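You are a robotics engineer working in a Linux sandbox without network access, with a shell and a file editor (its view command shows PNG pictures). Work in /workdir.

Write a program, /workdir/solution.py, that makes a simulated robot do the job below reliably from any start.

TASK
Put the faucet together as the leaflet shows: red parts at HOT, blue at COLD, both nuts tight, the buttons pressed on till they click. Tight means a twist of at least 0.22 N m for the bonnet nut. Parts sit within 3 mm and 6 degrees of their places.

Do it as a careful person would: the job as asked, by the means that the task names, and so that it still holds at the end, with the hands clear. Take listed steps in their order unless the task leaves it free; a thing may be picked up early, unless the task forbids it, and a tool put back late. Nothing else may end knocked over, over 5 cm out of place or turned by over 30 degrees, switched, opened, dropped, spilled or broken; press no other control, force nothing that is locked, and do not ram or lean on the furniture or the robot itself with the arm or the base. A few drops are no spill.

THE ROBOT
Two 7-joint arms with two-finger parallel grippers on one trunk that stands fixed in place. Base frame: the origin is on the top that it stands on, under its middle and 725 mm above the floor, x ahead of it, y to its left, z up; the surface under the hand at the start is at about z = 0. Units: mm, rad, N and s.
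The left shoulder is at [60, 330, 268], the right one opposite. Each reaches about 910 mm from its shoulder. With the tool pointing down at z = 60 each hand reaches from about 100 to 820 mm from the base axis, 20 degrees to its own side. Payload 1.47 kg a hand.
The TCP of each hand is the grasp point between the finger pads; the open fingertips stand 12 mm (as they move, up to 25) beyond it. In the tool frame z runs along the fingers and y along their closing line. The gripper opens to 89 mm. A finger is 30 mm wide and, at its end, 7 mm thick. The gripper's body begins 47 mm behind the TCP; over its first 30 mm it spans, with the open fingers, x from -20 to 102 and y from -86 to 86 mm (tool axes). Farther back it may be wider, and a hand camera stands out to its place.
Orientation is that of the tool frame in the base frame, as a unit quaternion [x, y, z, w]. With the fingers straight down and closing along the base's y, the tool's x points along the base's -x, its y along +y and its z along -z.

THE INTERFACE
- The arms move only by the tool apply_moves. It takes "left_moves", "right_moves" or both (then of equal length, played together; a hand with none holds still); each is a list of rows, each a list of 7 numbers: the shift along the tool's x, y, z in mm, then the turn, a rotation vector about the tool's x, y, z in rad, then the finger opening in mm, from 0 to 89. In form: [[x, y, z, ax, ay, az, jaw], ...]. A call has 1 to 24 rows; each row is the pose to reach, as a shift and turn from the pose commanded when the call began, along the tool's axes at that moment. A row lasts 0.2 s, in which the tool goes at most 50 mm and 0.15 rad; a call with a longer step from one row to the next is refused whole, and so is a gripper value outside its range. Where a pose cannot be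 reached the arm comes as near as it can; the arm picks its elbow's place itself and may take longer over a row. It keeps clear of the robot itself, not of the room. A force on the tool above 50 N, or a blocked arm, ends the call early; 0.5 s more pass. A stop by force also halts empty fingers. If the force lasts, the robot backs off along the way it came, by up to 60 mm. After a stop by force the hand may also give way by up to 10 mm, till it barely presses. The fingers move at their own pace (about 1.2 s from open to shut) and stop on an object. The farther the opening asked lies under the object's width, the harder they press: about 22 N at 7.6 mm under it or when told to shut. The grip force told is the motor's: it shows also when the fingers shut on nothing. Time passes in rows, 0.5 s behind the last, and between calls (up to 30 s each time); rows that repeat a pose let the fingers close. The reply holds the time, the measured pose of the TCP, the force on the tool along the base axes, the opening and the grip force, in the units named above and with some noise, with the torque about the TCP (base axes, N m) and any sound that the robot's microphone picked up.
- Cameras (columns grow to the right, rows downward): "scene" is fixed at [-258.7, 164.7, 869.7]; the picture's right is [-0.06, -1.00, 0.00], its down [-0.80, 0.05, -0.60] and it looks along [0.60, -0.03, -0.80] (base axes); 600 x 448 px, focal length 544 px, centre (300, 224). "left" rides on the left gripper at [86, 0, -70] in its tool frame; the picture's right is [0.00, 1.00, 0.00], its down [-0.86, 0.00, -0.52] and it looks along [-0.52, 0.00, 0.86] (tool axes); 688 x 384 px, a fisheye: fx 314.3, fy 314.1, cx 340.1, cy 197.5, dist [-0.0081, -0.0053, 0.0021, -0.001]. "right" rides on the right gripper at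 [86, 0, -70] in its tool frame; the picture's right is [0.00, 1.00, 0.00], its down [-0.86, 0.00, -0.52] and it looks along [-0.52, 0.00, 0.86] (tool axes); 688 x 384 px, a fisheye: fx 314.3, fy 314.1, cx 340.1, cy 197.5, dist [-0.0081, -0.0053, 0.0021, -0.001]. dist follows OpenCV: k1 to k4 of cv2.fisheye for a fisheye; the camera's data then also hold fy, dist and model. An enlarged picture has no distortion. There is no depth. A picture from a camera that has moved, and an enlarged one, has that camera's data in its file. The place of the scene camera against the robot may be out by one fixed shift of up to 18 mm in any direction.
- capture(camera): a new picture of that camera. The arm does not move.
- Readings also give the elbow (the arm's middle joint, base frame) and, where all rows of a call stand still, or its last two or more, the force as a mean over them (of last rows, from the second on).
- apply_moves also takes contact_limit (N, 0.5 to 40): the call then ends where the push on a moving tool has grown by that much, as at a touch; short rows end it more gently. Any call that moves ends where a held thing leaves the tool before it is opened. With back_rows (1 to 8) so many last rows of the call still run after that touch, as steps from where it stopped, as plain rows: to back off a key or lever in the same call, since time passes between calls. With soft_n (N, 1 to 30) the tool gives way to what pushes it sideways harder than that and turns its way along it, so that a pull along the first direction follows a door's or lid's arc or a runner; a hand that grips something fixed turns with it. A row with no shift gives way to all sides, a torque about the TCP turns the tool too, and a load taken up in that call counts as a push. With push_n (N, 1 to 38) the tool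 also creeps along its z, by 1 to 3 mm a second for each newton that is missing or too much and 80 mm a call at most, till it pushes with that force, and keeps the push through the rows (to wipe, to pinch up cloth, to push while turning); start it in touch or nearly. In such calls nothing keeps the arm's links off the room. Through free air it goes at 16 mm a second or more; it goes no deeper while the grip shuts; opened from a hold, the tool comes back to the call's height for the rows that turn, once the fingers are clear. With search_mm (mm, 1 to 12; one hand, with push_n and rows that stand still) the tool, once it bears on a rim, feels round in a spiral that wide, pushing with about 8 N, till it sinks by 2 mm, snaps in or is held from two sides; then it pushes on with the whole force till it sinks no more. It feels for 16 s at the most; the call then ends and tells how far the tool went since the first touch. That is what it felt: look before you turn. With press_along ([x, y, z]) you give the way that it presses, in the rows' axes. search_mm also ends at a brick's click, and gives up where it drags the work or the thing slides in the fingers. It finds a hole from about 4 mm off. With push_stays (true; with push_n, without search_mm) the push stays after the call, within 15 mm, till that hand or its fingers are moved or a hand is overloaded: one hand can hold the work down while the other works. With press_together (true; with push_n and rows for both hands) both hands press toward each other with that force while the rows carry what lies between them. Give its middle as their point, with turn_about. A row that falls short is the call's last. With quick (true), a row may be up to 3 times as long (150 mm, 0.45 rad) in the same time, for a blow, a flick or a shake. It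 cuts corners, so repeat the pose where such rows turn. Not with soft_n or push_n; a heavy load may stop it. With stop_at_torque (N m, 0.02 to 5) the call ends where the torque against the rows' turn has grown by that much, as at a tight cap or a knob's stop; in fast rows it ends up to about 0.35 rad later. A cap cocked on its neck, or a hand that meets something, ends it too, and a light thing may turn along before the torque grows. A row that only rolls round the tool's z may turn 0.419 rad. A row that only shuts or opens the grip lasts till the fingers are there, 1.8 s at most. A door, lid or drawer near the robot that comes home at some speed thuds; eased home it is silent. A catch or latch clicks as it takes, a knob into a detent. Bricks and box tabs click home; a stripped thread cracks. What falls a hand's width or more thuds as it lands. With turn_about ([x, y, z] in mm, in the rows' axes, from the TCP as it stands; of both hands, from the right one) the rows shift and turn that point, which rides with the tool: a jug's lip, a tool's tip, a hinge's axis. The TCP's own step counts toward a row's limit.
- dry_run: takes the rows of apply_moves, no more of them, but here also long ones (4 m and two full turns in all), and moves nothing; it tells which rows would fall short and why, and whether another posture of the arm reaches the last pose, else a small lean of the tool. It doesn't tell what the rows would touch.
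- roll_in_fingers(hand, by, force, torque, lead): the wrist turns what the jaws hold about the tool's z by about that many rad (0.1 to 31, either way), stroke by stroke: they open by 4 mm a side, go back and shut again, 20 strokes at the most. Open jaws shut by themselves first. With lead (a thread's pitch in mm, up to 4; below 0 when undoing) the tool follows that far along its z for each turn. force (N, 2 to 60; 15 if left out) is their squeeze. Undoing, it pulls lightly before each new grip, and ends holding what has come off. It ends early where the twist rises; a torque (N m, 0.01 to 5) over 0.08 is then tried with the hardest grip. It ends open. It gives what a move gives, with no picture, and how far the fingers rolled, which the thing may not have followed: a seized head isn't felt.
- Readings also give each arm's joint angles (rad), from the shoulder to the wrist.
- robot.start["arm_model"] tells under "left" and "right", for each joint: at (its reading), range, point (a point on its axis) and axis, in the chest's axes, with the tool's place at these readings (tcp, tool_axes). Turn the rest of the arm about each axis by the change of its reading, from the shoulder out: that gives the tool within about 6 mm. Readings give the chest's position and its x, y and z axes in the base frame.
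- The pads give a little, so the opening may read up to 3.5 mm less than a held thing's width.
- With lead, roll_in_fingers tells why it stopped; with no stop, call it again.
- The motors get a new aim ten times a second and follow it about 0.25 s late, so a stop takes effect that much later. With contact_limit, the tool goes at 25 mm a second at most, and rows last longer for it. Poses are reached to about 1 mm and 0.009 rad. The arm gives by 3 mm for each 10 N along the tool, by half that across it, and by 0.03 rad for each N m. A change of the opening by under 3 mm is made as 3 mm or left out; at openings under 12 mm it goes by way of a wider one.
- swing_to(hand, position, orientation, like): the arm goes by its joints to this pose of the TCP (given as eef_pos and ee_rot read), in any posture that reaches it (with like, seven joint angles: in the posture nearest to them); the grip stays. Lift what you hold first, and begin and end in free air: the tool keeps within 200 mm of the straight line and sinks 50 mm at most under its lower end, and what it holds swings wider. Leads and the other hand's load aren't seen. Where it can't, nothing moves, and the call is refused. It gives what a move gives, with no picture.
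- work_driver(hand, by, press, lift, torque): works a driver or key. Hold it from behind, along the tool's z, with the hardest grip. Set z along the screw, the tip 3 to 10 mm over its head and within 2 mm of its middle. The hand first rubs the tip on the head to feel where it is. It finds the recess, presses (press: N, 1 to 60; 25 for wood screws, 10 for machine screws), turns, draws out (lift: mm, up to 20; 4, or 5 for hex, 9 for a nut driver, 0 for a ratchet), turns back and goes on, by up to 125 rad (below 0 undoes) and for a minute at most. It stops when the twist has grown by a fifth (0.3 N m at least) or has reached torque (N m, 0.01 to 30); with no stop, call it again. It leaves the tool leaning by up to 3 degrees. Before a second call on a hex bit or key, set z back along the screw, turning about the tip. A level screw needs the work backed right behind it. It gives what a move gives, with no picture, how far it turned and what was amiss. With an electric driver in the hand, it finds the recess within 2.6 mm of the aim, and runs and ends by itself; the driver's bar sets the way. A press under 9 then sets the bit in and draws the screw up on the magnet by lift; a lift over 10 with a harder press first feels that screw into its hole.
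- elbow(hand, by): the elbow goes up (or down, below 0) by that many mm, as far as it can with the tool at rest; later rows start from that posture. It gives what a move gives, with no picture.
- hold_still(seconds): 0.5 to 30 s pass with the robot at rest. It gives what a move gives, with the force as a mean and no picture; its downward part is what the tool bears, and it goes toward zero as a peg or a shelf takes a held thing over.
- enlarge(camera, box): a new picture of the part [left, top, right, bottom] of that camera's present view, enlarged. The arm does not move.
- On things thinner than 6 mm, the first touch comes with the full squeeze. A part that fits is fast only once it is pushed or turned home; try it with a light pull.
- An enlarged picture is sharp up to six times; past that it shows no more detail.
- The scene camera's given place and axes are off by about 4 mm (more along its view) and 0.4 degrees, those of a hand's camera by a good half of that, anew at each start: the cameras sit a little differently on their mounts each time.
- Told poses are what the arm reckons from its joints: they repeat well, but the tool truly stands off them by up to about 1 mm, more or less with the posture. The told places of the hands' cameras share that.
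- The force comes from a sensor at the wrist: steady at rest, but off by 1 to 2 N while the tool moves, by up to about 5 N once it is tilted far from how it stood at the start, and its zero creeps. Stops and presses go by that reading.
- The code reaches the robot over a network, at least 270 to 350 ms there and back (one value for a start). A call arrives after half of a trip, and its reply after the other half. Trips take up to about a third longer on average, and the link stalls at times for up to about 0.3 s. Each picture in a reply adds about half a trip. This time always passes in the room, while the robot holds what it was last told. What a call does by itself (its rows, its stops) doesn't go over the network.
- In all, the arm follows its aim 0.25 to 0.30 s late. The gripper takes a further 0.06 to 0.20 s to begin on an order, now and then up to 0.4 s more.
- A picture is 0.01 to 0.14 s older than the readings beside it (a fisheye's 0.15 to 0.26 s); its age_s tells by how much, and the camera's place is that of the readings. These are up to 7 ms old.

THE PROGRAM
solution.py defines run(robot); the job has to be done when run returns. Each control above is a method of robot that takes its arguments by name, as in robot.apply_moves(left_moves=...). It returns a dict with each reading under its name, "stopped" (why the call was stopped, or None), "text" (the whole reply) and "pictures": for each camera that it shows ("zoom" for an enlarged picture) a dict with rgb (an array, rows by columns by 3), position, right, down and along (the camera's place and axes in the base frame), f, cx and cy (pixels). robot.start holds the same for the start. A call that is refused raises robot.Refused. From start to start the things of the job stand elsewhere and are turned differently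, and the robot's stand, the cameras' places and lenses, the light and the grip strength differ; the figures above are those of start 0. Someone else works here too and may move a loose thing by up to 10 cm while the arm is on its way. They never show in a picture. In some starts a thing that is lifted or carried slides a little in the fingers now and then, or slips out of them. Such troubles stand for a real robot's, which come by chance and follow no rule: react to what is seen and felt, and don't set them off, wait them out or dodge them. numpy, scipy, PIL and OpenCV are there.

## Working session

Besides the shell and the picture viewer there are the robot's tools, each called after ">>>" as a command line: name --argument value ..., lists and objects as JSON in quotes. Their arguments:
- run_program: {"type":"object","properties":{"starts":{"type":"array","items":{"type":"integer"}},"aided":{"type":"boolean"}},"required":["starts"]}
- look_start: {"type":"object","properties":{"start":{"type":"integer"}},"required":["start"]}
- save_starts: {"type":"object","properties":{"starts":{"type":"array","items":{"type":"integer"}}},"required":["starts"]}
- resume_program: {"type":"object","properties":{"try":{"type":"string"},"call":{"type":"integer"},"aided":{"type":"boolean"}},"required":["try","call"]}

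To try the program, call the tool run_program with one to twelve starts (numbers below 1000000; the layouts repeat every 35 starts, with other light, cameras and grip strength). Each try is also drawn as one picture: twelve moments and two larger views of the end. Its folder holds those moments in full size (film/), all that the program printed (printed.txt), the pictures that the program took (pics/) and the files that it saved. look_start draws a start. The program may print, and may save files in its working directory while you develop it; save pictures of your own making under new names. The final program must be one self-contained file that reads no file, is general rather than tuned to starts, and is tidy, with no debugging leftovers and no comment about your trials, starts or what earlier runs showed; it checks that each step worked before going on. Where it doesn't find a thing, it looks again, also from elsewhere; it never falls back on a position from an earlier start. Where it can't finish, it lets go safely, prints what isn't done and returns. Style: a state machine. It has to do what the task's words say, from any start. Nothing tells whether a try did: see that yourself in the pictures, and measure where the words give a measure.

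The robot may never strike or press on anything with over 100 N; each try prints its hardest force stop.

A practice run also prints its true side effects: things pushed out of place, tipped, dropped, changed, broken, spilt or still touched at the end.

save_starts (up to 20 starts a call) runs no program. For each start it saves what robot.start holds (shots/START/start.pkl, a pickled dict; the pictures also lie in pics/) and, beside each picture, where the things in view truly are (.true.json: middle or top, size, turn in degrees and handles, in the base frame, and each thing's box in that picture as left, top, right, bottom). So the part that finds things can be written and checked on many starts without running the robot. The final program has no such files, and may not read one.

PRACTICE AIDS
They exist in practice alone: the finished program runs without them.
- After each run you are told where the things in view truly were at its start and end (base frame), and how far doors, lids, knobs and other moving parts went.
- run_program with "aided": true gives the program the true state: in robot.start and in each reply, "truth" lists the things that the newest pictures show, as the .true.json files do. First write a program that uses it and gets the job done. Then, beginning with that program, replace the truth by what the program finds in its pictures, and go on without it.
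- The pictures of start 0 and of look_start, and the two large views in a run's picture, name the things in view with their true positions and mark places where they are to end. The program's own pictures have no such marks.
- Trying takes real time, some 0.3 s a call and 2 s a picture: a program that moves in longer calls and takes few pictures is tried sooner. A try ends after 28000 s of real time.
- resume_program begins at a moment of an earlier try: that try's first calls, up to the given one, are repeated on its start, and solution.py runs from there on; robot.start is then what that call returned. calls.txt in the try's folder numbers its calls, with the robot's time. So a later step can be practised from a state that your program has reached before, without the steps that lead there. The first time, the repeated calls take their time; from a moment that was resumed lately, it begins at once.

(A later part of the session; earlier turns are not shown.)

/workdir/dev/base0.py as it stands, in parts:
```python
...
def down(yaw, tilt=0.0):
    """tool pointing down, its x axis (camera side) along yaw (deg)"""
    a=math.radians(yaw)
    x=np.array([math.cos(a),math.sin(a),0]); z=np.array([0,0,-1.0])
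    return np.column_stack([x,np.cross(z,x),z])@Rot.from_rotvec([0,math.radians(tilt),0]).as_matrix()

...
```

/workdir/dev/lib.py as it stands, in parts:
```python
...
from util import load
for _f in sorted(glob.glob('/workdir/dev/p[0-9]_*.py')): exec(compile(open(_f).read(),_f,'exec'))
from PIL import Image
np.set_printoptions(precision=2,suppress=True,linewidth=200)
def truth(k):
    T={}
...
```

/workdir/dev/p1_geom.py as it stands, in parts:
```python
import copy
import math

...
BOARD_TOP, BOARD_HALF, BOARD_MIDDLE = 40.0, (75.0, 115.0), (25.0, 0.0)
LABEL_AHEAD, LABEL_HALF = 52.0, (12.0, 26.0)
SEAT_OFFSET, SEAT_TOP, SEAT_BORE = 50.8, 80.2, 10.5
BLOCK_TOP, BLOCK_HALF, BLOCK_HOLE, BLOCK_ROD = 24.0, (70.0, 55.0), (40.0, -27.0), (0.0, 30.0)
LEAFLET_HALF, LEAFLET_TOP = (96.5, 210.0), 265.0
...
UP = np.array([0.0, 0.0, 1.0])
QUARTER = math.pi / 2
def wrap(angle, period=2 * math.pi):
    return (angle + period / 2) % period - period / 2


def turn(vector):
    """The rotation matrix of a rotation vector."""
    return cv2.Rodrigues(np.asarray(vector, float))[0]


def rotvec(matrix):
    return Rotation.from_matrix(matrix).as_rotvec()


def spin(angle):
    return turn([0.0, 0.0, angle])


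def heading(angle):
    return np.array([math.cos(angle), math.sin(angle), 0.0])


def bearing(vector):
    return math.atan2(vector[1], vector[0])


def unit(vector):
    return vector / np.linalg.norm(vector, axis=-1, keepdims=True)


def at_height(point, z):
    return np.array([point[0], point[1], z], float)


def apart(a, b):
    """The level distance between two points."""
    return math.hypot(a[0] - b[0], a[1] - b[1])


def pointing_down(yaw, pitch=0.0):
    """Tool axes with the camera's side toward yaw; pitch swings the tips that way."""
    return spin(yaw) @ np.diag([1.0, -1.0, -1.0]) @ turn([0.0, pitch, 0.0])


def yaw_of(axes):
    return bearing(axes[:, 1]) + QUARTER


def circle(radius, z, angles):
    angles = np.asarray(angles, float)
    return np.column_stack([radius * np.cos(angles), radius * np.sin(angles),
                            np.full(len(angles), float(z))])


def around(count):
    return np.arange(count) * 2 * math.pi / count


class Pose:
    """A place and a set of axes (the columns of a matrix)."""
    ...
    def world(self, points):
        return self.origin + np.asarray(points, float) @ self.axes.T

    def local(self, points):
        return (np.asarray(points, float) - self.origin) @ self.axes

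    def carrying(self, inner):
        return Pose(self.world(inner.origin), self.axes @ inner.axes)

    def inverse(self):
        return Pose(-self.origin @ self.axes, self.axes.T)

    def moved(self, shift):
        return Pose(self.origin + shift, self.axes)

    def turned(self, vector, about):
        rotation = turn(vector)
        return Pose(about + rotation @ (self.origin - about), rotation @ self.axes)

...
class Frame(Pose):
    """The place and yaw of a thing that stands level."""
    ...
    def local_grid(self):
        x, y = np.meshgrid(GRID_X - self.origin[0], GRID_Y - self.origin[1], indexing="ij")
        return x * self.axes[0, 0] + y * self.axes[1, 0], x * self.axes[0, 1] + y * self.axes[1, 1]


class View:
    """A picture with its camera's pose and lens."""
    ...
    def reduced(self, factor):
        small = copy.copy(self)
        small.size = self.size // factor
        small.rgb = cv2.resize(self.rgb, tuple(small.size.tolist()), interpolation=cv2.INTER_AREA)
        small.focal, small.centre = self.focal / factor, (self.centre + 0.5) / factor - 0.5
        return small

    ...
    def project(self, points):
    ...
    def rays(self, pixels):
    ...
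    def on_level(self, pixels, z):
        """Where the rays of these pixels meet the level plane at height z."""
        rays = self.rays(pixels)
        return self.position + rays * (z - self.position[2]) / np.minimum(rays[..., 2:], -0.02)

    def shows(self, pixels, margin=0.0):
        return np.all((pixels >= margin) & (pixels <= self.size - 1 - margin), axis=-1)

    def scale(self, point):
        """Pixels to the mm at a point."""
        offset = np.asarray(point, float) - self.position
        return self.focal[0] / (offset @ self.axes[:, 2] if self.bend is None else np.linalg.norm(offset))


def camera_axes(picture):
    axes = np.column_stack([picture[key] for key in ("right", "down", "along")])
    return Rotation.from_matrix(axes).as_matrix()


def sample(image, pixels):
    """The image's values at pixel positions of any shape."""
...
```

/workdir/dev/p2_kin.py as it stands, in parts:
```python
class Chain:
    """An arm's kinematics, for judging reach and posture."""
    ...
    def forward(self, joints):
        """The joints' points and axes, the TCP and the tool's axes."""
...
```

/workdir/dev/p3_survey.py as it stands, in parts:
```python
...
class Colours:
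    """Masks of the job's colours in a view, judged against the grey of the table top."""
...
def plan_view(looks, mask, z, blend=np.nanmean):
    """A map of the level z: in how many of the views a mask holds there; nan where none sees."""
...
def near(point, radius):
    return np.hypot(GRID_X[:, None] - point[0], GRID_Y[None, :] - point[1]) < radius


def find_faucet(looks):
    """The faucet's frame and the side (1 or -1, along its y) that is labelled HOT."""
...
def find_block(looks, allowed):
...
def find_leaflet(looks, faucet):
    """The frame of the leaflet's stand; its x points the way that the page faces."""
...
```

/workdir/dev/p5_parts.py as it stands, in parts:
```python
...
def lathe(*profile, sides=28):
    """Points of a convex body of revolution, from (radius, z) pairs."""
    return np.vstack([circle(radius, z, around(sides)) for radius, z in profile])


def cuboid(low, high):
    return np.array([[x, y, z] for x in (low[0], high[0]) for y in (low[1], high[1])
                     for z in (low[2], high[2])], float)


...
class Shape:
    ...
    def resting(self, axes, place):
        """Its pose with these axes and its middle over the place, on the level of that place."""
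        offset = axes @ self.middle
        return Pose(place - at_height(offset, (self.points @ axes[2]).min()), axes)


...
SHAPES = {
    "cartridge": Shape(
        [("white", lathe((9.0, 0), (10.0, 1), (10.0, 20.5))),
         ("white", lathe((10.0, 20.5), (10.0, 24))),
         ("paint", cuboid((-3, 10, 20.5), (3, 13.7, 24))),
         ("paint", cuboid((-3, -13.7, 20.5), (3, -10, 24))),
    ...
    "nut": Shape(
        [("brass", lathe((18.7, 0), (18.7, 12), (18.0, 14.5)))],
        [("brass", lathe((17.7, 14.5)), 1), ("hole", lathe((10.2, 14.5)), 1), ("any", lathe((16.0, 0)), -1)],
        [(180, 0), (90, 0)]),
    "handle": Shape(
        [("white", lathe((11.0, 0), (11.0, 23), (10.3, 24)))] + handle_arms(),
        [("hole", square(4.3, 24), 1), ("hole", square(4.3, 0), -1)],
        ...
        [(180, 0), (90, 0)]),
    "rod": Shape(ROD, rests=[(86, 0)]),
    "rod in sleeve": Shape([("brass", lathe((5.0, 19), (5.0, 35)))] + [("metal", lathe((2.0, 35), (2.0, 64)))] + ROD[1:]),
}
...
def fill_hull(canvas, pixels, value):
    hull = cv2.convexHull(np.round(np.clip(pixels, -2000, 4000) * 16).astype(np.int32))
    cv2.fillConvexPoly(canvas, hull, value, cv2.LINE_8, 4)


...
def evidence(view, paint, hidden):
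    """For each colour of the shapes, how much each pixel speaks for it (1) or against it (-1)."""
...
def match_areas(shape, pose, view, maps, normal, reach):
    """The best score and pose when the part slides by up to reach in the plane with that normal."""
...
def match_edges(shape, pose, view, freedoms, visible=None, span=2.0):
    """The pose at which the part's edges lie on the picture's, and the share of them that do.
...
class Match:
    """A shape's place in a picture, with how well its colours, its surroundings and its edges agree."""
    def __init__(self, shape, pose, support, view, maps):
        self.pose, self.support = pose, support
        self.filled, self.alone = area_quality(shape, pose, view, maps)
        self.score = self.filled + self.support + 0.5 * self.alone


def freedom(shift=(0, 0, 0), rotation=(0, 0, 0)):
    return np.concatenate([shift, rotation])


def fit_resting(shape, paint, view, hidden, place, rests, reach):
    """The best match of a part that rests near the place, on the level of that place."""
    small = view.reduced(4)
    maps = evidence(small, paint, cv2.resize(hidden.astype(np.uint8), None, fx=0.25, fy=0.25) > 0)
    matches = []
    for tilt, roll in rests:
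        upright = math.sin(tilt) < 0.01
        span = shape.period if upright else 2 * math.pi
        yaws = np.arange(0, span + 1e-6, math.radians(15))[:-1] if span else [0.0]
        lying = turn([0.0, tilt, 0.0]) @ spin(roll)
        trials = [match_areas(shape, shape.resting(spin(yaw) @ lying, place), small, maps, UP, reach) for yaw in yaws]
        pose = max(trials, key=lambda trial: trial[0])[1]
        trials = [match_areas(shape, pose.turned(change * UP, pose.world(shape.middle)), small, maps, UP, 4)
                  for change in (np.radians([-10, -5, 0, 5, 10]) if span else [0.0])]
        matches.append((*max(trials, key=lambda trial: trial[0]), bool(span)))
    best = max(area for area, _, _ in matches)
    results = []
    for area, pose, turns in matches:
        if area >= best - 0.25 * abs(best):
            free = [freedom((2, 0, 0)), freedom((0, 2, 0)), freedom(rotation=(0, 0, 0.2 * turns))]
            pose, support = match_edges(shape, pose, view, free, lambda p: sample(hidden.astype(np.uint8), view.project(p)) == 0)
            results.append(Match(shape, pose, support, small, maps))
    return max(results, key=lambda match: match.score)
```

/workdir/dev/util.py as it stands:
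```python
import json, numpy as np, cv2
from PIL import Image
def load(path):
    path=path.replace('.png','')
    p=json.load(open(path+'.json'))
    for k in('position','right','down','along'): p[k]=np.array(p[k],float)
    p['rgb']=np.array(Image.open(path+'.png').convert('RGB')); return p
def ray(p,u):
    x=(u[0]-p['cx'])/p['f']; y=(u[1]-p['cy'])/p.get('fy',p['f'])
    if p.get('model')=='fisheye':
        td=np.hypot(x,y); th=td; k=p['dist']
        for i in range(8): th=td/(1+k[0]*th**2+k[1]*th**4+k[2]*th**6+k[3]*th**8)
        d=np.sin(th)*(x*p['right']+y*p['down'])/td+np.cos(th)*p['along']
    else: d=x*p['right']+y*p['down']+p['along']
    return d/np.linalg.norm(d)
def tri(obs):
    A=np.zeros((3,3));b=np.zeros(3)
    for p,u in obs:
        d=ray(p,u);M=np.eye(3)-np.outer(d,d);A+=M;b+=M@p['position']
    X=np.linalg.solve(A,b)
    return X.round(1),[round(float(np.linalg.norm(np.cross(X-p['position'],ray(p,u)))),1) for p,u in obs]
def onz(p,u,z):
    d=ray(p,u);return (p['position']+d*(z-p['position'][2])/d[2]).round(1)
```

View /workdir/pics/a.png

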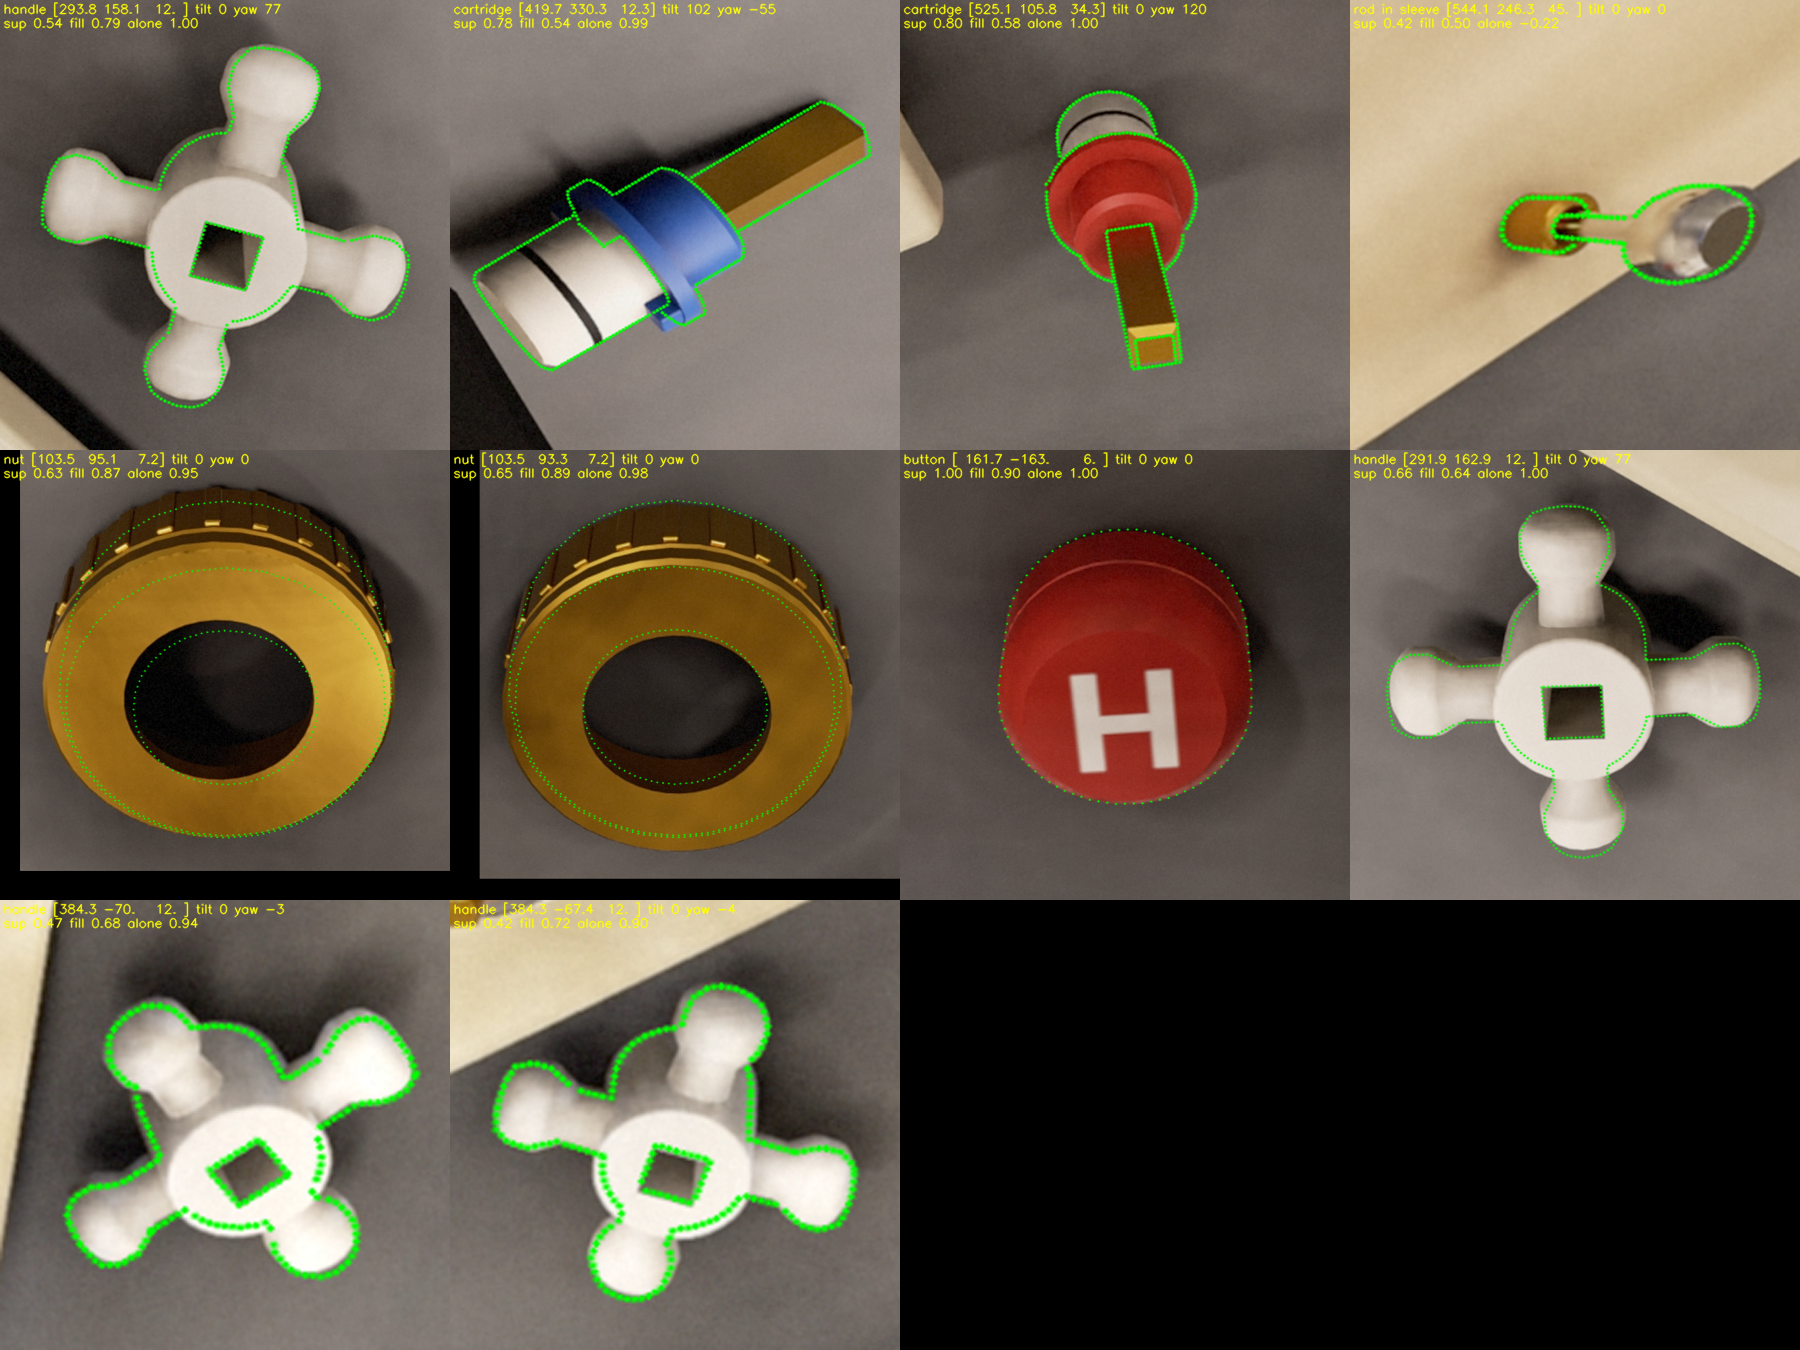

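```bash
cd /workdir/dev; rm p4_fine.py; python3 - <<'E'
s=open('p5_parts.py').read()
s=s.replace('lathe((11.0, 0), (11.0, 23), (10.3, 24))','lathe((12.0, 0), (12.0, 23), (11.2, 24))')
s=s.replace('lathe((18.7, 0), (18.7, 12), (18.0, 14.5))','lathe((19.3, 0), (19.5, 11.5), (19.0, 14.3))').replace('lathe((17.7, 14.5))','lathe((18.5, 14.5))').replace('lathe((10.2, 14.5))','lathe((10.4, 14.5))')
s=s.replace('lathe((5.0, 19), (5.0, 35))','lathe((6.0, 19), (6.0, 35))')
s=s[:s.index('def fit_resting')]
s+='''def shrunk(view, paint, hidden):
    small = view.reduced(4)
    return small, evidence(small, paint, cv2.resize(hidden, tuple(small.size.tolist())) > 0)


def fit_resting(shape, paint, view, hidden, place, rests, reach):
    """The best match of a part that rests near the place, on the level of that place."""
    small, maps = shrunk(view, paint, hidden)
    matches = []
    for tilt, roll in rests:
        span = shape.period if math.sin(tilt) < 0.01 else 2 * math.pi
        yaws = np.arange(0, span + 1e-6, math.radians(15))[:-1] if span else [0.0]
        lying = turn([0.0, tilt, 0.0]) @ spin(roll)
        trials = [match_areas(shape, shape.resting(spin(yaw) @ lying, place), small, maps, UP, reach) for yaw in yaws]
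        pose = max(trials, key=lambda trial: trial[0])[1]
        trials = [match_areas(shape, pose.turned(change * UP, pose.world(shape.middle)), small, maps, UP, 4)
                  for change in (np.radians([-10, -5, 0, 5, 10]) if span else [0.0])]
        matches.append((*max(trials, key=lambda trial: trial[0]), bool(span)))
    best = max(area for area, _, _ in matches)
    results = []
    for area, pose, turns in matches:
        if area >= best - 0.25 * abs(best):
            free = [freedom((2, 0, 0)), freedom((0, 2, 0)), freedom(rotation=(0, 0, 0.2 * turns))]
            pose, support = match_edges(shape, pose, view, free, lambda points: sample(hidden, view.project(points)) == 0)
            results.append(Match(shape, pose, support, small, maps))
    return max(results, key=lambda match: match.score)


def fit_held(shape, paint, view, hidden, tool, width, expected):
    """The match of a part in the fingers, and whether it has slid from the expected pose."""
    small, maps = shrunk(view, paint, hidden)
    across, closing, along = tool.axes.T

    def visible(points):
        return (np.abs(tool.local(points)[:, 1]) < width / 2 - 0.5) | (sample(hidden, view.project(points)) == 0)

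    def refine(pose, free, span):
        free = free + [freedom(0.3 * closing), freedom(rotation=0.05 * bool(shape.period) * pose.axes[:, 2])]
        return Match(shape, *match_edges(shape, pose, view, free, visible, span), small, maps)

    steady = refine(expected, [freedom(0.5 * across), freedom(0.1 * along)], 1.2)
    middle = expected.world(shape.middle)
    trials = [match_areas(shape, expected.turned(tilt * closing, middle).moved(depth * along), small, maps, along, 12)
              for tilt in np.radians(np.arange(-30, 31, 5)) for depth in np.arange(-6, 13, 3)]
    trials.sort(key=lambda trial: -trial[0])
    free = [freedom(3 * across), freedom(3 * along), freedom(rotation=0.1 * closing)]
    slid = max((refine(pose, free, 2.0) for pose in [steady.pose] + [pose for _, pose in trials[:3]]),
               key=lambda match: match.score)
    note("held", "steady", steady, tool.local(steady.pose.origin) - tool.local(expected.origin), "slid", slid, tool.local(slid.pose.origin) - tool.local(expected.origin), np.degrees(rotvec(slid.pose.axes @ expected.axes.T) @ tool.axes))  #dev
    return (slid, True) if slid.score > steady.score + 0.2 else (steady, False)


def fit_placed(shape, paint, view, hidden, expected):
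    """The match of a part that is thought to sit at its place, or somewhat above it."""
    small, maps = shrunk(view, paint, hidden)
    free = [freedom((0.2, 0, 0)), freedom((0, 0.2, 0)), freedom((0, 0, 2)),
            freedom(rotation=(0, 0, 0.1 * bool(shape.period)))]
    return max((Match(shape, *match_edges(shape, expected.moved(rise * UP), view, free), small, maps)
                for rise in (0, 3.5, 7)), key=lambda match: match.score)


LETTERS = {
    "red": lambda right, up: (np.abs(right) < 4) & (np.abs(up) < 4.8) & ((np.abs(right) > 2) | (np.abs(up) < 0.9)),
    "blue": lambda right, up: (np.abs(np.hypot(right * 1.1, up) - 4) < 1) & ((right < 0) | (np.abs(up) > 1.7)),
}


def read_letter(view, top, paint):
    """The yaw from which the letter on a button's top reads upright, or None if it shows no letter."""
    x, y = np.meshgrid(*[np.arange(-6.5, 6.6, 0.25)] * 2)
    x, y = x[np.hypot(x, y) < 6.5], y[np.hypot(x, y) < 6.5]
    rgb = sample(view.rgb.astype(np.float32), view.project(top + np.column_stack([x, y, 0 * x])))
    pale = rgb.min(1) / (rgb.max(1) + 8)
    yaws = around(180)
    fits = [np.corrcoef(pale, LETTERS[paint](y * math.cos(yaw) - x * math.sin(yaw),
                                              -x * math.cos(yaw) - y * math.sin(yaw)))[0, 1] for yaw in yaws]
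    note("letter", paint, max(fits), np.degrees(yaws[np.argmax(fits)]))  #dev
    return yaws[np.argmax(fits)] if max(fits) > 0.5 else None


def find_bore(view, guess, yaw):
    """The middle of a seat's dark opening near the guess, or None."""
    rgb = cv2.GaussianBlur(view.rgb.astype(np.float32), (0, 0), 1.0)
    glow = np.sqrt(np.maximum(rgb[..., 0] - 0.5 * rgb[..., 2], 0) + 6)
    angles = around(90)
    spokes = circle(1.0, 0.0, yaw + angles[np.abs(np.sin(angles)) > 0.4])
    steps = np.arange(-11, 11.1, 0.5)
    middles = guess + np.dstack([*np.meshgrid(steps, steps), np.zeros((len(steps), len(steps)))]).reshape(-1, 3)
    inner, outer = (sample(glow, view.project(middles[:, None] + r * spokes)) for r in (SEAT_BORE - 1, SEAT_BORE + 1))
    middle = middles[np.argmax(np.minimum(outer - inner, 4).mean(1))]
    radii = SEAT_BORE + np.arange(-1.5, 1.51, 0.1)
    for _ in range(2):
        slope = np.gradient(sample(glow, view.project(middle + spokes[:, None] * radii[:, None])), axis=1)
        peak = np.maximum(slope - 0.6 * slope.max(1, keepdims=True), 0) + 1e-9
        edge = peak @ radii / peak.sum(1)
        fit = least_squares(lambda p: spokes[:, :2] @ p[:2] + p[2] - edge, [0, 0, SEAT_BORE], loss="cauchy", f_scale=0.1)
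        middle = middle + [fit.x[0], fit.x[1], 0]
    note("bore", fit.x[2], np.mean(np.abs(fit.fun) < 0.3))  #dev
    return middle if np.mean(np.abs(fit.fun) < 0.3) > 0.55 and abs(fit.x[2] - SEAT_BORE) < 0.8 else None


'''
open('p5_parts.py','w').write(s)
E
cat > p6_room.py <<'E'
# --------------------------------------------------------------------------
# What stands in the way, and the room that the hand needs
# --------------------------------------------------------------------------

class Solid:
    """An upright box with rounded corners; its +x face may lean back by that many mm."""

    def __init__(self, frame, middle, half, top, rounding=0.0, bottom=-1000.0, lean=0.0):
        self.frame = Frame(frame.world([*middle, 0.0]), frame.yaw)
        self.half, self.top, self.rounding, self.bottom, self.lean = half, top, rounding, bottom, lean

    def corners(self):
        rim = np.clip(circle(math.sqrt(2), 0.0, around(32))[:, :2], -1, 1) * self.half
        rim = rim + circle(self.rounding, 0.0, around(32))[:, :2]
        upper = np.column_stack([np.minimum(rim[:, 0], self.half[0] + self.rounding - self.lean), rim[:, 1]])
        return self.frame.world(np.vstack([np.column_stack([ring, np.full(32, z)])
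                                           for ring, z in ((rim, max(self.bottom, 0.0)), (upper, self.top))]))


def column(place, radius, top, bottom=-1000.0):
    return Solid(Frame(at_height(place, 0), 0), (0, 0), (0, 0), top, radius, bottom)


class Room:
    def __init__(self, solids):
        self.solids = solids
        self.table = np.array([[*s.frame.origin[:2], math.cos(s.frame.yaw), math.sin(s.frame.yaw), *s.half,
                                s.rounding, s.top, s.bottom, s.lean / s.top] for s in solids], np.float32).T

    def distances(self, points):
        """From each point to the nearest solid; below 0 inside one."""
        middle_x, middle_y, cos, sin, half_x, half_y, rounding, top, bottom, lean = self.table
        x, y, z = np.asarray(points, np.float32).T[:, :, None]
        x, y = (x - middle_x) * cos + (y - middle_y) * sin, (y - middle_y) * cos - (x - middle_x) * sin
        out_x, out_y = np.maximum((x + lean * z - half_x) / np.hypot(1, lean), -x - half_x), np.abs(y) - half_y
        level = beyond(out_x, out_y) - rounding
        return beyond(level, np.maximum(z - top, bottom - z)).min(1)

    def shade(self, view):
        """The pixels of a view that the solids cover."""
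        canvas = np.zeros(view.rgb.shape[:2], np.uint8)
        for solid in self.solids:
            corners = solid.corners()
            corners = corners[unit(corners - view.position) @ view.axes[:, 2] > 0.05]
            if len(corners) > 2:
                fill_hull(canvas, view.project(corners), 1)
        return canvas > 0


def beyond(a, b):
    return np.hypot(np.maximum(a, 0), np.maximum(b, 0)) + np.minimum(np.maximum(a, b), 0)


BASE = Frame((0, 0, 0), 0)
TRUNK = [column((0, 0), 52, 66), column((0, 0), 20, 800), Solid(BASE, (-14, 0), (98, 30), 103, bottom=78)]


def faucet_solids(faucet):
    solids = [Solid(faucet, (0, 0), (27, 81), 53), column(faucet.world([ROD_BEHIND, 0, 0]), 7.5, TUBE_TOP + 1)]
    solids += [Solid(faucet, (middle, 0), (half, 4), top, 6.5, bottom) for middle, half, top, bottom in (
        (4, 4, 97, 0), (23, 3, 106, 70), (48, 11, 115, 84), (86, 16, 124, 85))]
    for side in (1, -1):
        seat = faucet.world([0, side * SEAT_OFFSET, 0])
        solids += [column(seat, 21, 70), column(seat, 16, SEAT_TOP + 1)]
    return solids


def lattice(low, high, step):
    """Points on the faces of a box."""
    points = np.stack(np.meshgrid(*[np.linspace(a, b, math.ceil((b - a) / step) + 1) for a, b in zip(low, high)]), -1)
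    points = points.reshape(-1, 3)
    return points[np.any((points == low) | (points == high), axis=1)]


HAND_BODY = np.vstack([
    lattice((-20, -52, -100), (27, 52, -47), 18), lattice((-34, -55, -160), (34, 55, -100), 34),
    lattice((-54, -22, -122), (-29, 22, -82), 22), lattice((45, -24, -115), (109, 24, -50), 17),
    lathe((48, -160), (48, -210), (48, -260), sides=10)])
LINK_RADIUS = 58.0


def tip_depth(width):
    """How far the fingertips stand beyond the TCP."""
    return float(np.interp(width, (0, 8, 20, 38, 60, 89), (24.3, 24.9, 25.1, 24.2, 20.9, 12.3)))


def finger_pieces(width):
    """Both fingers as convex pieces in the tool's frame."""
    inner, tip = width / 2, tip_depth(width)
    knuckle = np.array([0.0, np.interp(width, (20, 46, 89), (61, 72, 86)), -np.interp(width, (20, 46, 89), (47, 54, 72))])
    pivot = np.array([0.0, inner + 22, tip - 42])
    link = np.vstack([np.linspace(pivot, knuckle, 5) + [x, 0, 0] for x in (-10, 10)] + [cuboid((-10, inner + 7, -47), (10, 30 + inner, -47))])
    pieces = [lattice((-15, inner, tip - 50), (15, inner + 7, tip), 10),
              lattice((-10, inner + 7, tip - 45), (10, inner + 15, tip - 9), 12), link]
    return pieces + [piece * [1, -1, 1] for piece in pieces]


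@functools.lru_cache(maxsize=64)
def hand_points(width):
    return np.vstack(finger_pieces(width) + [HAND_BODY])


E
sed -i 's/^import copy$/import copy\nimport functools/' p1_geom.py
sed -i 's/^SEAT_OFFSET, SEAT_TOP, SEAT_BORE = .*/&\nROD_BEHIND, TUBE_TOP = -17.0, 92.0/' p1_geom.py
cat > p7_arm.py <<'E'
# --------------------------------------------------------------------------
# An arm with its gripper and camera
# --------------------------------------------------------------------------

class Setback(Exception):
    """A step went otherwise than planned."""


class Dropped(Setback):
    """The part has left the fingers."""


class Arm:
    def __init__(self, robot, name, sign):
        self.robot, self.name, self.sign = robot, name, sign
        self.chain = Chain(robot.start["arm_model"][name], np.array(robot.start["chest position"], float), sign)
        self.held = self.in_hand = self.held_width = self.faucet = None
        self.parked = False
        self.heard = ""
        self.read(robot.start)
        self.aim, self.jaw = self.tool, self.width
        self.lens = robot.start["pictures"][name]
        self.mount = self.tool.inverse().carrying(Pose(self.lens["position"], camera_axes(self.lens)))
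        self.mount_error = np.zeros(6)

    def read(self, reply):
        self.tool = Pose(reply[f"{self.name}_eef_pos"], Rotation.from_quat(reply[f"{self.name}_ee_rot"]).as_matrix())
        self.joints = np.array(reply[f"{self.name}_joint angles"], float)
        self.width = float(reply[f"{self.name}_width"])
        self.heard += " ".join(line for line in reply.get("text", "").splitlines() if line.startswith("heard"))
        log_reply(self, reply)  #dev

    def arrive(self, reply, goal):
        """Takes in the reply to a move; tells whether the tool got there."""
        self.read(reply)
        self.parked = False
        there = not reply["stopped"] and goal is not None and np.linalg.norm(self.tool.origin - goal.origin) < 4 and (
            np.linalg.norm(rotvec(goal.axes.T @ self.tool.axes)) < 0.05)
        self.aim = goal if there else self.tool
        if self.held and self.jaw == 0 and self.width < 0.6 * self.held_width:
            raise Dropped(f"the {self.held} left the fingers")
        return there

    def swing(self, goal, joints):
        note("swing", self.name, goal.origin, np.degrees([yaw_of(goal.axes), math.pi - goal.tilt()]))  #dev
        reply = self.robot.swing_to(hand=self.name, position=goal.origin.tolist(), like=joints.tolist(),
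                                    orientation=Rotation.from_matrix(goal.axes).as_quat().tolist())
        if not self.arrive(reply, goal):
            raise Setback(f"the {self.name} arm's swing ended short: {reply['stopped']}")

    def rows(self, poses):
        back = self.aim.inverse()
        return [[*step.origin.tolist(), *rotvec(step.axes).tolist(), float(self.jaw)]
                for step in map(back.carrying, poses)]

    def follow(self, poses, **options):
        """Goes through the poses; tells whether it reached the last."""
        while poses:
            part, poses = poses[:24], poses[24:]
            note("move", self.name, part[-1].origin, self.jaw, options)  #dev
            reply = self.robot.apply_moves(**{f"{self.name}_moves": self.rows(part)}, **options)
            if not self.arrive(reply, None if "push_n" in options else part[-1]):
                return False
        return True

    def way(self, goal, step=30.0, start=None):
        """Poses along the straight line to the goal."""
        start = start or self.aim
        shift, rotation = goal.origin - start.origin, rotvec(goal.axes @ start.axes.T)
        count = max(1, math.ceil(max(np.linalg.norm(shift) / step, np.linalg.norm(rotation) / 0.12)))
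        return [start.turned(rotation * k / count, start.origin).moved(shift * k / count) for k in range(1, count + 1)]

    def go(self, goal, step=30.0, **options):
        return self.follow(self.way(goal, step), **options)

    def grip(self, jaw):
        if jaw == 0 or abs(jaw - self.width) >= 3:
            self.jaw = jaw
            self.follow([self.aim])

    def push(self, force, rows=3, **options):
        """Presses straight down."""
        if self.aim.axes[2, 2] > -0.99:
            options["press_along"] = (-self.aim.axes[2]).tolist()
        self.follow([self.aim] * rows, push_n=force, **options)

    def screw(self, by, torque):
        """Turns what lies between the jaws along its thread; tells how far it went and whether the twist rose."""
        reply = self.robot.roll_in_fingers(hand=self.name, by=by, force=20, torque=torque, lead=math.copysign(THREAD_LEAD, by))
        self.held = None
        self.arrive(reply, None)
        self.jaw = self.width
        rolled = re.search(r"fingers rolled: (-?[\d.]+)", reply["text"])
        return float(rolled.group(1)) if rolled else 0.0, "twist" in (reply["stopped"] or "")

    def posture(self, goal):
        return self.chain.posture(goal.origin, goal.axes)

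    def links(self, joints):
        """The middles of balls that fill the arm, and the tool's pose."""
        points, _, tcp, axes = self.chain.forward(joints)
        balls = [np.linspace(points[a], points[b], count) for a, b, count in ((1, 2, 4), (3, 4, 8))]
        return np.vstack(balls)[1:], Pose(tcp, axes)

    def clearance(self, room, joints, width, load=None):
        """The least gap between the room's solids and the arm, the hand or the points of its load."""
        balls, tool = self.links(joints)
        points = hand_points(round(width))
        gaps = room.distances(np.vstack([balls, tool.world(points if load is None else np.vstack([points, load]))]))
        return min(gaps[:len(balls)].min() - LINK_RADIUS, gaps[len(balls):].min())

    def solids(self):
        balls, tool = self.links(self.joints)
        balls = np.vstack([balls, tool.world([[0, 0, -z] for z in (20, 100, 200)] + [[60, 0, -90]])])
        return [column(ball, LINK_RADIUS, ball[2] + LINK_RADIUS, ball[2] - LINK_RADIUS) for ball in balls]

    def foot(self):
        return column(self.chain.shoulder, 68, 330)

    def view(self, picture):
        return corrected_view(picture, self.tool.axes, self.mount_error)

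    def capture(self):
        return self.view(self.robot.capture(camera=self.name)["pictures"][self.name])

    def enlarge(self, point, half):
        """A picture of the surroundings of a point."""
        camera = self.tool.carrying(self.mount)
        wide = View(self.lens, camera.origin, camera.axes)
        reach = int(np.clip(half * wide.scale(point), 24, 190))
        x, y = np.clip(wide.project(point), reach, wide.size - reach).astype(int).tolist()
        picture = self.robot.enlarge(camera=self.name, box=[x - reach, y - reach, x + reach, y + reach])["pictures"]["zoom"]
        log_zoom(self, picture, point)  #dev
        return picture

    def zoom(self, point, half):
        """An enlarged view, and the mask of the fingers in it."""
        view = self.view(self.enlarge(point, half))
        return view, self.fingers_in(view)

    def fingers_in(self, view):
        canvas = np.zeros(view.rgb.shape[:2], np.uint8)
        for piece in finger_pieces(self.width):
            fill_hull(canvas, view.project(self.tool.world(piece)), 1)
        return cv2.dilate(canvas, np.ones((7, 7)))


def corrected_view(picture, tool_axes, error):
    """The view of a camera that sits off its told place by a shift and a turn in the tool's axes."""
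    return View(picture, picture["position"] + tool_axes @ error[:3], turn(tool_axes @ error[3:6]) @ camera_axes(picture))


def calibrate(sightings, faucet):
    """The camera's mounting error and the faucet's frame that suit the sightings of the seats, or None."""
    def misses(values):
        frame = Frame([*values[6:8], 0.0], values[8])
        found = []
        for picture, tool_axes, side, pixel in sightings:
            view, seat = corrected_view(picture, tool_axes, values), frame.world([0, side * SEAT_OFFSET, SEAT_TOP])
            found.extend((view.project(seat) - pixel) / view.scale(seat) / 0.2)
        return np.concatenate([found, values[:3] / 2.5, values[3:6] / 0.005])

    fit = least_squares(misses, [0] * 6 + [*faucet.origin[:2], faucet.yaw], loss="soft_l1",
                        x_scale=[1] * 3 + [0.005] * 3 + [1, 1, 0.01])
    note("calibrate", fit.x[:3], fit.x[3:6] * 1000, fit.x[6:8], np.degrees(fit.x[8]), 0.2 * fit.fun[:-6])  #dev
    agreeing = np.sum(np.linalg.norm(fit.fun[:-6].reshape(-1, 2), axis=1) < 3)
    return (fit.x[:6], Frame([*fit.x[6:8], 0.0], fit.x[8])) if agreeing >= 7 else None


E
sed -i 's/^import math$/import math\nimport re/' p1_geom.py
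sed -i 's/^ROD_BEHIND, TUBE_TOP = .*/&\nTHREAD_LEAD = 1.5/' p1_geom.py
```

```text
(no output)
```

```bash
cd /workdir/dev; cat > p8_bench.py <<'E'
# --------------------------------------------------------------------------
# What is known of the bench
# --------------------------------------------------------------------------

class Kind:
    """How a kind of part is gripped, and the heights of its foot on the way to its place.

    grip and floor are heights on the part: the pads' middle, and the lowest place for the fingertips.
    It enters at entry, comes to rest at rest and ends at home, turned by one of spins against the faucet."""

    def __init__(self, name, count, grip, floor, entry, rest, home, spins):
        self.name, self.shape, self.count, self.grip, self.floor = name, SHAPES[name], count, grip, floor
        self.entry, self.rest, self.home, self.spins = entry, rest, home, spins
        self.gripped = self.shape.points if name == "handle" else self.shape.pieces[-1][1]


STEM_TOP = 125.0
CARTRIDGE = Kind("cartridge", 2, 60, 42, SEAT_TOP, 56.2, 56.2, (QUARTER, -QUARTER))
NUT = Kind("nut", 2, 7, 2, STEM_TOP, 76.8, 72.0, around(4))
HANDLE = Kind("handle", 2, 17, 2, STEM_TOP, 96.0, 96.0, around(4))
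BUTTON = Kind("button", 2, 6, 2, STEM_TOP, 120.8, 120.0, around(24))
ROD = Kind("rod", 1, 76, 45, TUBE_TOP, 56.0, 56.0, around(12))
KINDS = (CARTRIDGE, NUT, HANDLE, BUTTON, ROD)


class Part:
    def __init__(self, kind, paint, pose, level=0.0, sleeved=False):
        self.kind, self.paint, self.pose, self.level = kind, paint, pose, level
        self.looks = SHAPES["rod in sleeve"] if sleeved else kind.shape
        self.lettered = False

    def __str__(self):
        return f"{self.paint or ''} {self.kind.name}".strip()

    def middle(self):
        return self.pose.world(self.kind.shape.middle)

    def upright(self):
        return self.pose.tilt() < 0.2

    def solids(self, margin):
        pieces = [self.pose.world(points) for _, points in self.kind.shape.pieces]
        return [column(p.mean(0), np.linalg.norm((p - p.mean(0))[:, :2], axis=1).max() + margin, p[:, 2].max() + 1)
                for p in ([np.vstack(pieces)] if self.kind is HANDLE else pieces[-3:])]


class Step:
    """One part to be put in place, on the HOT or COLD side or (the rod) between them."""

    def __init__(self, kind, side, label):
        self.kind, self.side, self.label = kind, side, label
        self.paint = {"HOT": "red", "COLD": "blue"}[label] if kind in (CARTRIDGE, BUTTON) else None
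        self.setbacks, self.shunned = 0, []

    def __str__(self):
        return f"{self.paint or ''} {self.kind.name} at {self.label}".strip()

    def place(self, faucet, z):
        return faucet.world([0 if self.side else ROD_BEHIND, self.side * SEAT_OFFSET, z])

    def takes(self, part):
        return part.kind is self.kind and part.paint == self.paint


class Bench:
    def __init__(self, faucet, leaflet, block, looks):
        self.faucet, self.leaflet, self.block = faucet, leaflet, block
        self.loose, self.placed = [], []
        self.rod_in_sleeve = True
        self.back = faucet.local(leaflet.world([[-LEAFLET_HALF[0], side * LEAFLET_HALF[1], 0] for side in (1, -1)]))[:, 0].min()
        self.points = np.dstack([*np.meshgrid(GRID_X, GRID_Y, indexing="ij"), np.zeros((len(GRID_X), len(GRID_Y)))])
        table = plan_view(looks, lambda look: look.table, 0.0, np.nanmax)
        gaps = Room(self.furniture() + self.wall()).distances(self.points.reshape(-1, 3)).reshape(table.shape)
        self.bare = (table > 0.5) & (gaps > 0)
        self.strange = ndimage.binary_opening((table < 0.5) & (gaps > 15), iterations=7)
        self.unseen = self.open_ground()

    def open_ground(self):
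        return (self.faucet.local_grid()[0] > self.back) & (GRID_X[:, None] > -60)

    def board(self):
        return Solid(self.faucet, BOARD_MIDDLE, np.add(BOARD_HALF, 1), BOARD_TOP)

    def wooden(self):
        return [self.board(), Solid(self.block, (0, 0), np.add(BLOCK_HALF, 4), BLOCK_TOP)]

    def stand(self):
        return Solid(self.leaflet, (0, 0), np.add(LEAFLET_HALF, 12), LEAFLET_TOP + 10, lean=LEAFLET_LEAN)

    def wall(self):
        return [Solid(self.faucet, (self.back - 1000, 0), (1000, 3000), 3000)]

    def furniture(self):
        return TRUNK + self.wooden() + [self.stand()] + faucet_solids(self.faucet)

    def solids(self):
        sleeve = [column(self.block.world([*BLOCK_ROD, 0]), 12, 41)]
        return self.furniture() + self.wall() + sleeve + [solid for part in self.placed for solid in part.solids(0.5)]

    def levels(self, view, pixel):
        """The places at which a thing at this pixel may lie: on the table, the board or the block."""
        tops = [Room([solid]) for solid in self.wooden()]
        places = [at_height(view.on_level(pixel, level + 10), level) for level in (0.0, BOARD_TOP, BLOCK_TOP)]
        found = [place for place, top in zip(places[1:], tops) if top.distances([place - 5 * UP])[0] < 0]
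        return found + [places[0]] * bool(Room(self.wooden()).distances([places[0]])[0] > -15)

    def lacks(self):
        return [kind for kind in KINDS if sum(part.kind is kind for part in self.loose + self.placed) < kind.count]

    def crowding(self, points):
        """The share of the points that lie low over things of unknown height."""
        cells = np.clip((points[:, :2] - [GRID_X[0], GRID_Y[0]]) / CELL, 0, np.subtract(self.strange.shape, 1)).astype(int)
        return np.mean(self.strange[cells[:, 0], cells[:, 1]] & (points[:, 2] < 200))

    def free_places(self, shoulder, hint):
        """Bare spots of the table within easy reach, the nearest to the hint first."""
        room = Room(self.solids() + [solid for part in self.loose for solid in part.solids(0)])
        spots = self.points[::6, ::6][ndimage.binary_erosion(self.bare, iterations=14)[::6, ::6]]
        reach = np.linalg.norm(spots[:, :2] - shoulder[:2], axis=1)
        cost = np.linalg.norm(spots[:, :2] - hint[:2], axis=1) + 3 * np.maximum(np.abs(reach - 450) - 110, 0)
        cost += 6 * np.maximum(100 - room.distances(spots + 5 * UP), 0)
        return spots[np.argsort(cost)[:16:2]]

    def spot(self, look, feet):
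        """Pixels of blobs that may be loose parts, each with the (kind, paint) that it could be."""
        view = look.view
        never = Room(TRUNK + feet + [self.stand()]).shade(view)
        faucet = Room(faucet_solids(self.faucet) + [s for part in self.placed for s in part.solids(3)] + [
            Solid(self.faucet, (LABEL_AHEAD, side * SEAT_OFFSET), np.add(LABEL_HALF, 4), BOARD_TOP, bottom=BOARD_TOP)
            for side in (1, -1)] + [column(self.block.world([*BLOCK_ROD, 0]), 16, 85, BLOCK_TOP)]).shade(view)
        wood = cv2.dilate(Room(self.wooden()).shade(view).astype(np.uint8), np.ones((5, 5))) > 0
        calm = cv2.medianBlur(np.clip(80 * look.value, 0, 255).astype(np.uint8), 31) / 80
        odd = (np.abs(look.value - calm) > 0.3 * calm) & look.seen & ~wood
        classes = [(look.red, 50, [(CARTRIDGE, "red"), (BUTTON, "red")]),
                   (look.blue, 50, [(CARTRIDGE, "blue"), (BUTTON, "blue")]),
                   (look.brass, 200, [(NUT, None)]),
                   (look.white & ~wood, 200, [(HANDLE, None), (NUT, None)])]
        if not self.rod_in_sleeve:
            classes.append((odd, 40, [(ROD, None)]))
        blobs = []
        for mask, least, kinds in classes:
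            mask = cv2.morphologyEx((mask & ~never & ~faucet).astype(np.uint8), cv2.MORPH_CLOSE, np.ones((5, 5)))
            count, _, stats, pixels = cv2.connectedComponentsWithStats(mask)
            for (_, _, width, height, area), pixel in zip(stats[1:], pixels[1:]):
                place = view.on_level(pixel, 10.0)
                scale = view.scale(place)
                if (least < area / scale ** 2 < 2400 and max(width, height) / scale < 100 and view.shows(pixel, 8)
                        and view.rays(pixel)[2] < -0.55 and self.faucet.local(place)[0] > self.back):
                    blobs.append((pixel, kinds))
        pixels = view.project(self.points)
        shown = sample((look.seen & ~never & ~faucet & ~wood).astype(np.uint8), pixels) > 0
        self.unseen &= ~(shown & view.shows(pixels, 20) & (unit(self.points - view.position)[..., 2] < -0.65))
        return blobs

    def knows(self, view, pixel):
        for part in self.loose:
            ends = view.project(part.pose.world(np.linspace(0, part.kind.shape.height, 6)[:, None] * UP))
            if np.linalg.norm(ends - pixel, axis=1).min() < (part.kind.shape.radius + 7) * view.scale(part.pose.origin):
                return True
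        return False

    def next_sight(self, hint, spread):
        """The middle of the likeliest ground that hasn't been seen, or None."""
        weight = np.exp(-np.sum((self.points[..., :2] - hint[:2]) ** 2, -1) / spread ** 2) + 0.01 * near(self.faucet.origin, 600)
        gain = ndimage.gaussian_filter(self.unseen * weight, 15) * self.unseen
        if gain.max() < 0.002:
            return None
        place = self.points[np.unravel_index(np.argmax(gain), gain.shape)]
        self.unseen &= ~near(place, 40)
        return place


E
sed -i 's/^LEAFLET_HALF, LEAFLET_TOP = .*/LEAFLET_HALF, LEAFLET_TOP, LEAFLET_LEAN = (96.5, 210.0), 265.0, 134.0/' p1_geom.py
sed -i 's/^ROD = \[/ROD_PIECES = [/; s/Shape(ROD, /Shape(ROD_PIECES, /; s/+ ROD\[1:\]/+ ROD_PIECES[1:]/' p5_parts.py
cat > p9_job.py <<'E'
# --------------------------------------------------------------------------
# Planning grips and ways
# --------------------------------------------------------------------------

LOOK_DOWN = math.radians(31.2)
BITE, PLAY, HOVER = 15.0, 11.0, 158.0


def grip_width(part, axes):
    return float(np.ptp(part.pose.world(part.kind.gripped) @ axes[:, 1]))


def lowest(tool, width):
    """The height of the hand's lowest point; the body counts as lower than it is."""
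    return min(tool.world(np.vstack(finger_pieces(width)))[:, 2].min(), tool.world(HAND_BODY)[:, 2].min() - 5)


class Grasp:
    """A way to take a part: the hand's yaw against the part, its pitch and its shift across the pads."""

    def __init__(self, arm, part, yaw, pitch, shift):
        self.arm, self.part, self.yaw, self.pitch, self.shift = arm, part, yaw, pitch, shift
        self.aim()

    def aim(self):
        part = self.part
        axes = pointing_down(lie_of(part) + self.yaw, self.pitch)
        self.width = grip_width(part, axes)
        self.opening = max(self.width + PLAY, 22.0)
        point = part.pose.world(part.kind.grip * UP)
        tip = max(tip_depth(self.width), tip_depth(self.opening))
        tips = point + BITE * axes[:, 2] + self.shift * axes[:, 0]
        floor = part.pose.origin[2] + part.kind.floor if part.upright() else part.level + 2
        self.tool = Pose(tips - tip * axes[:, 2] + max(0, floor - tips[2] + 15 * abs(axes[2, 0])) * UP, axes)
        top = part.pose.world(part.kind.shape.points)[:, 2].max()
        back = unit(UP - axes[:, 2])
        self.hover = self.tool.moved(back * (top + 45 - floor if not part.upright() else 62) / back[2])

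    def straight(self):
        return self.part.upright() and self.pitch == 0 and self.shift == 0

    def in_hand(self, tool):
        """The part's pose in the tool's frame once the pads have squared it."""
        pose = tool.inverse().carrying(self.part.pose)
        point, axis = pose.world(self.part.kind.grip * UP), pose.axes[:, 2]
        if abs(axis[1]) < 0.3:
            pose = pose.turned(np.cross(axis, unit(axis * [1, 0, 1])), point)
        if self.part.kind is not HANDLE and not self.part.lettered:
            pose = pose.turned(wrap(bearing(pose.axes[1]), QUARTER) * pose.axes[:, 2], point)
        return pose.moved([0, -point[1], 0])


def lie_of(part):
    """The yaw to which a part's grips refer."""
    return bearing(part.pose.axes[:, 0 if math.sin(part.pose.tilt()) < 0.2 else 2])


def grasps(arm, part):
    level = math.sin(part.pose.tilt()) < 0.2
    yaws = around(2 if not level else 4 if part.kind.shape.period else 24)
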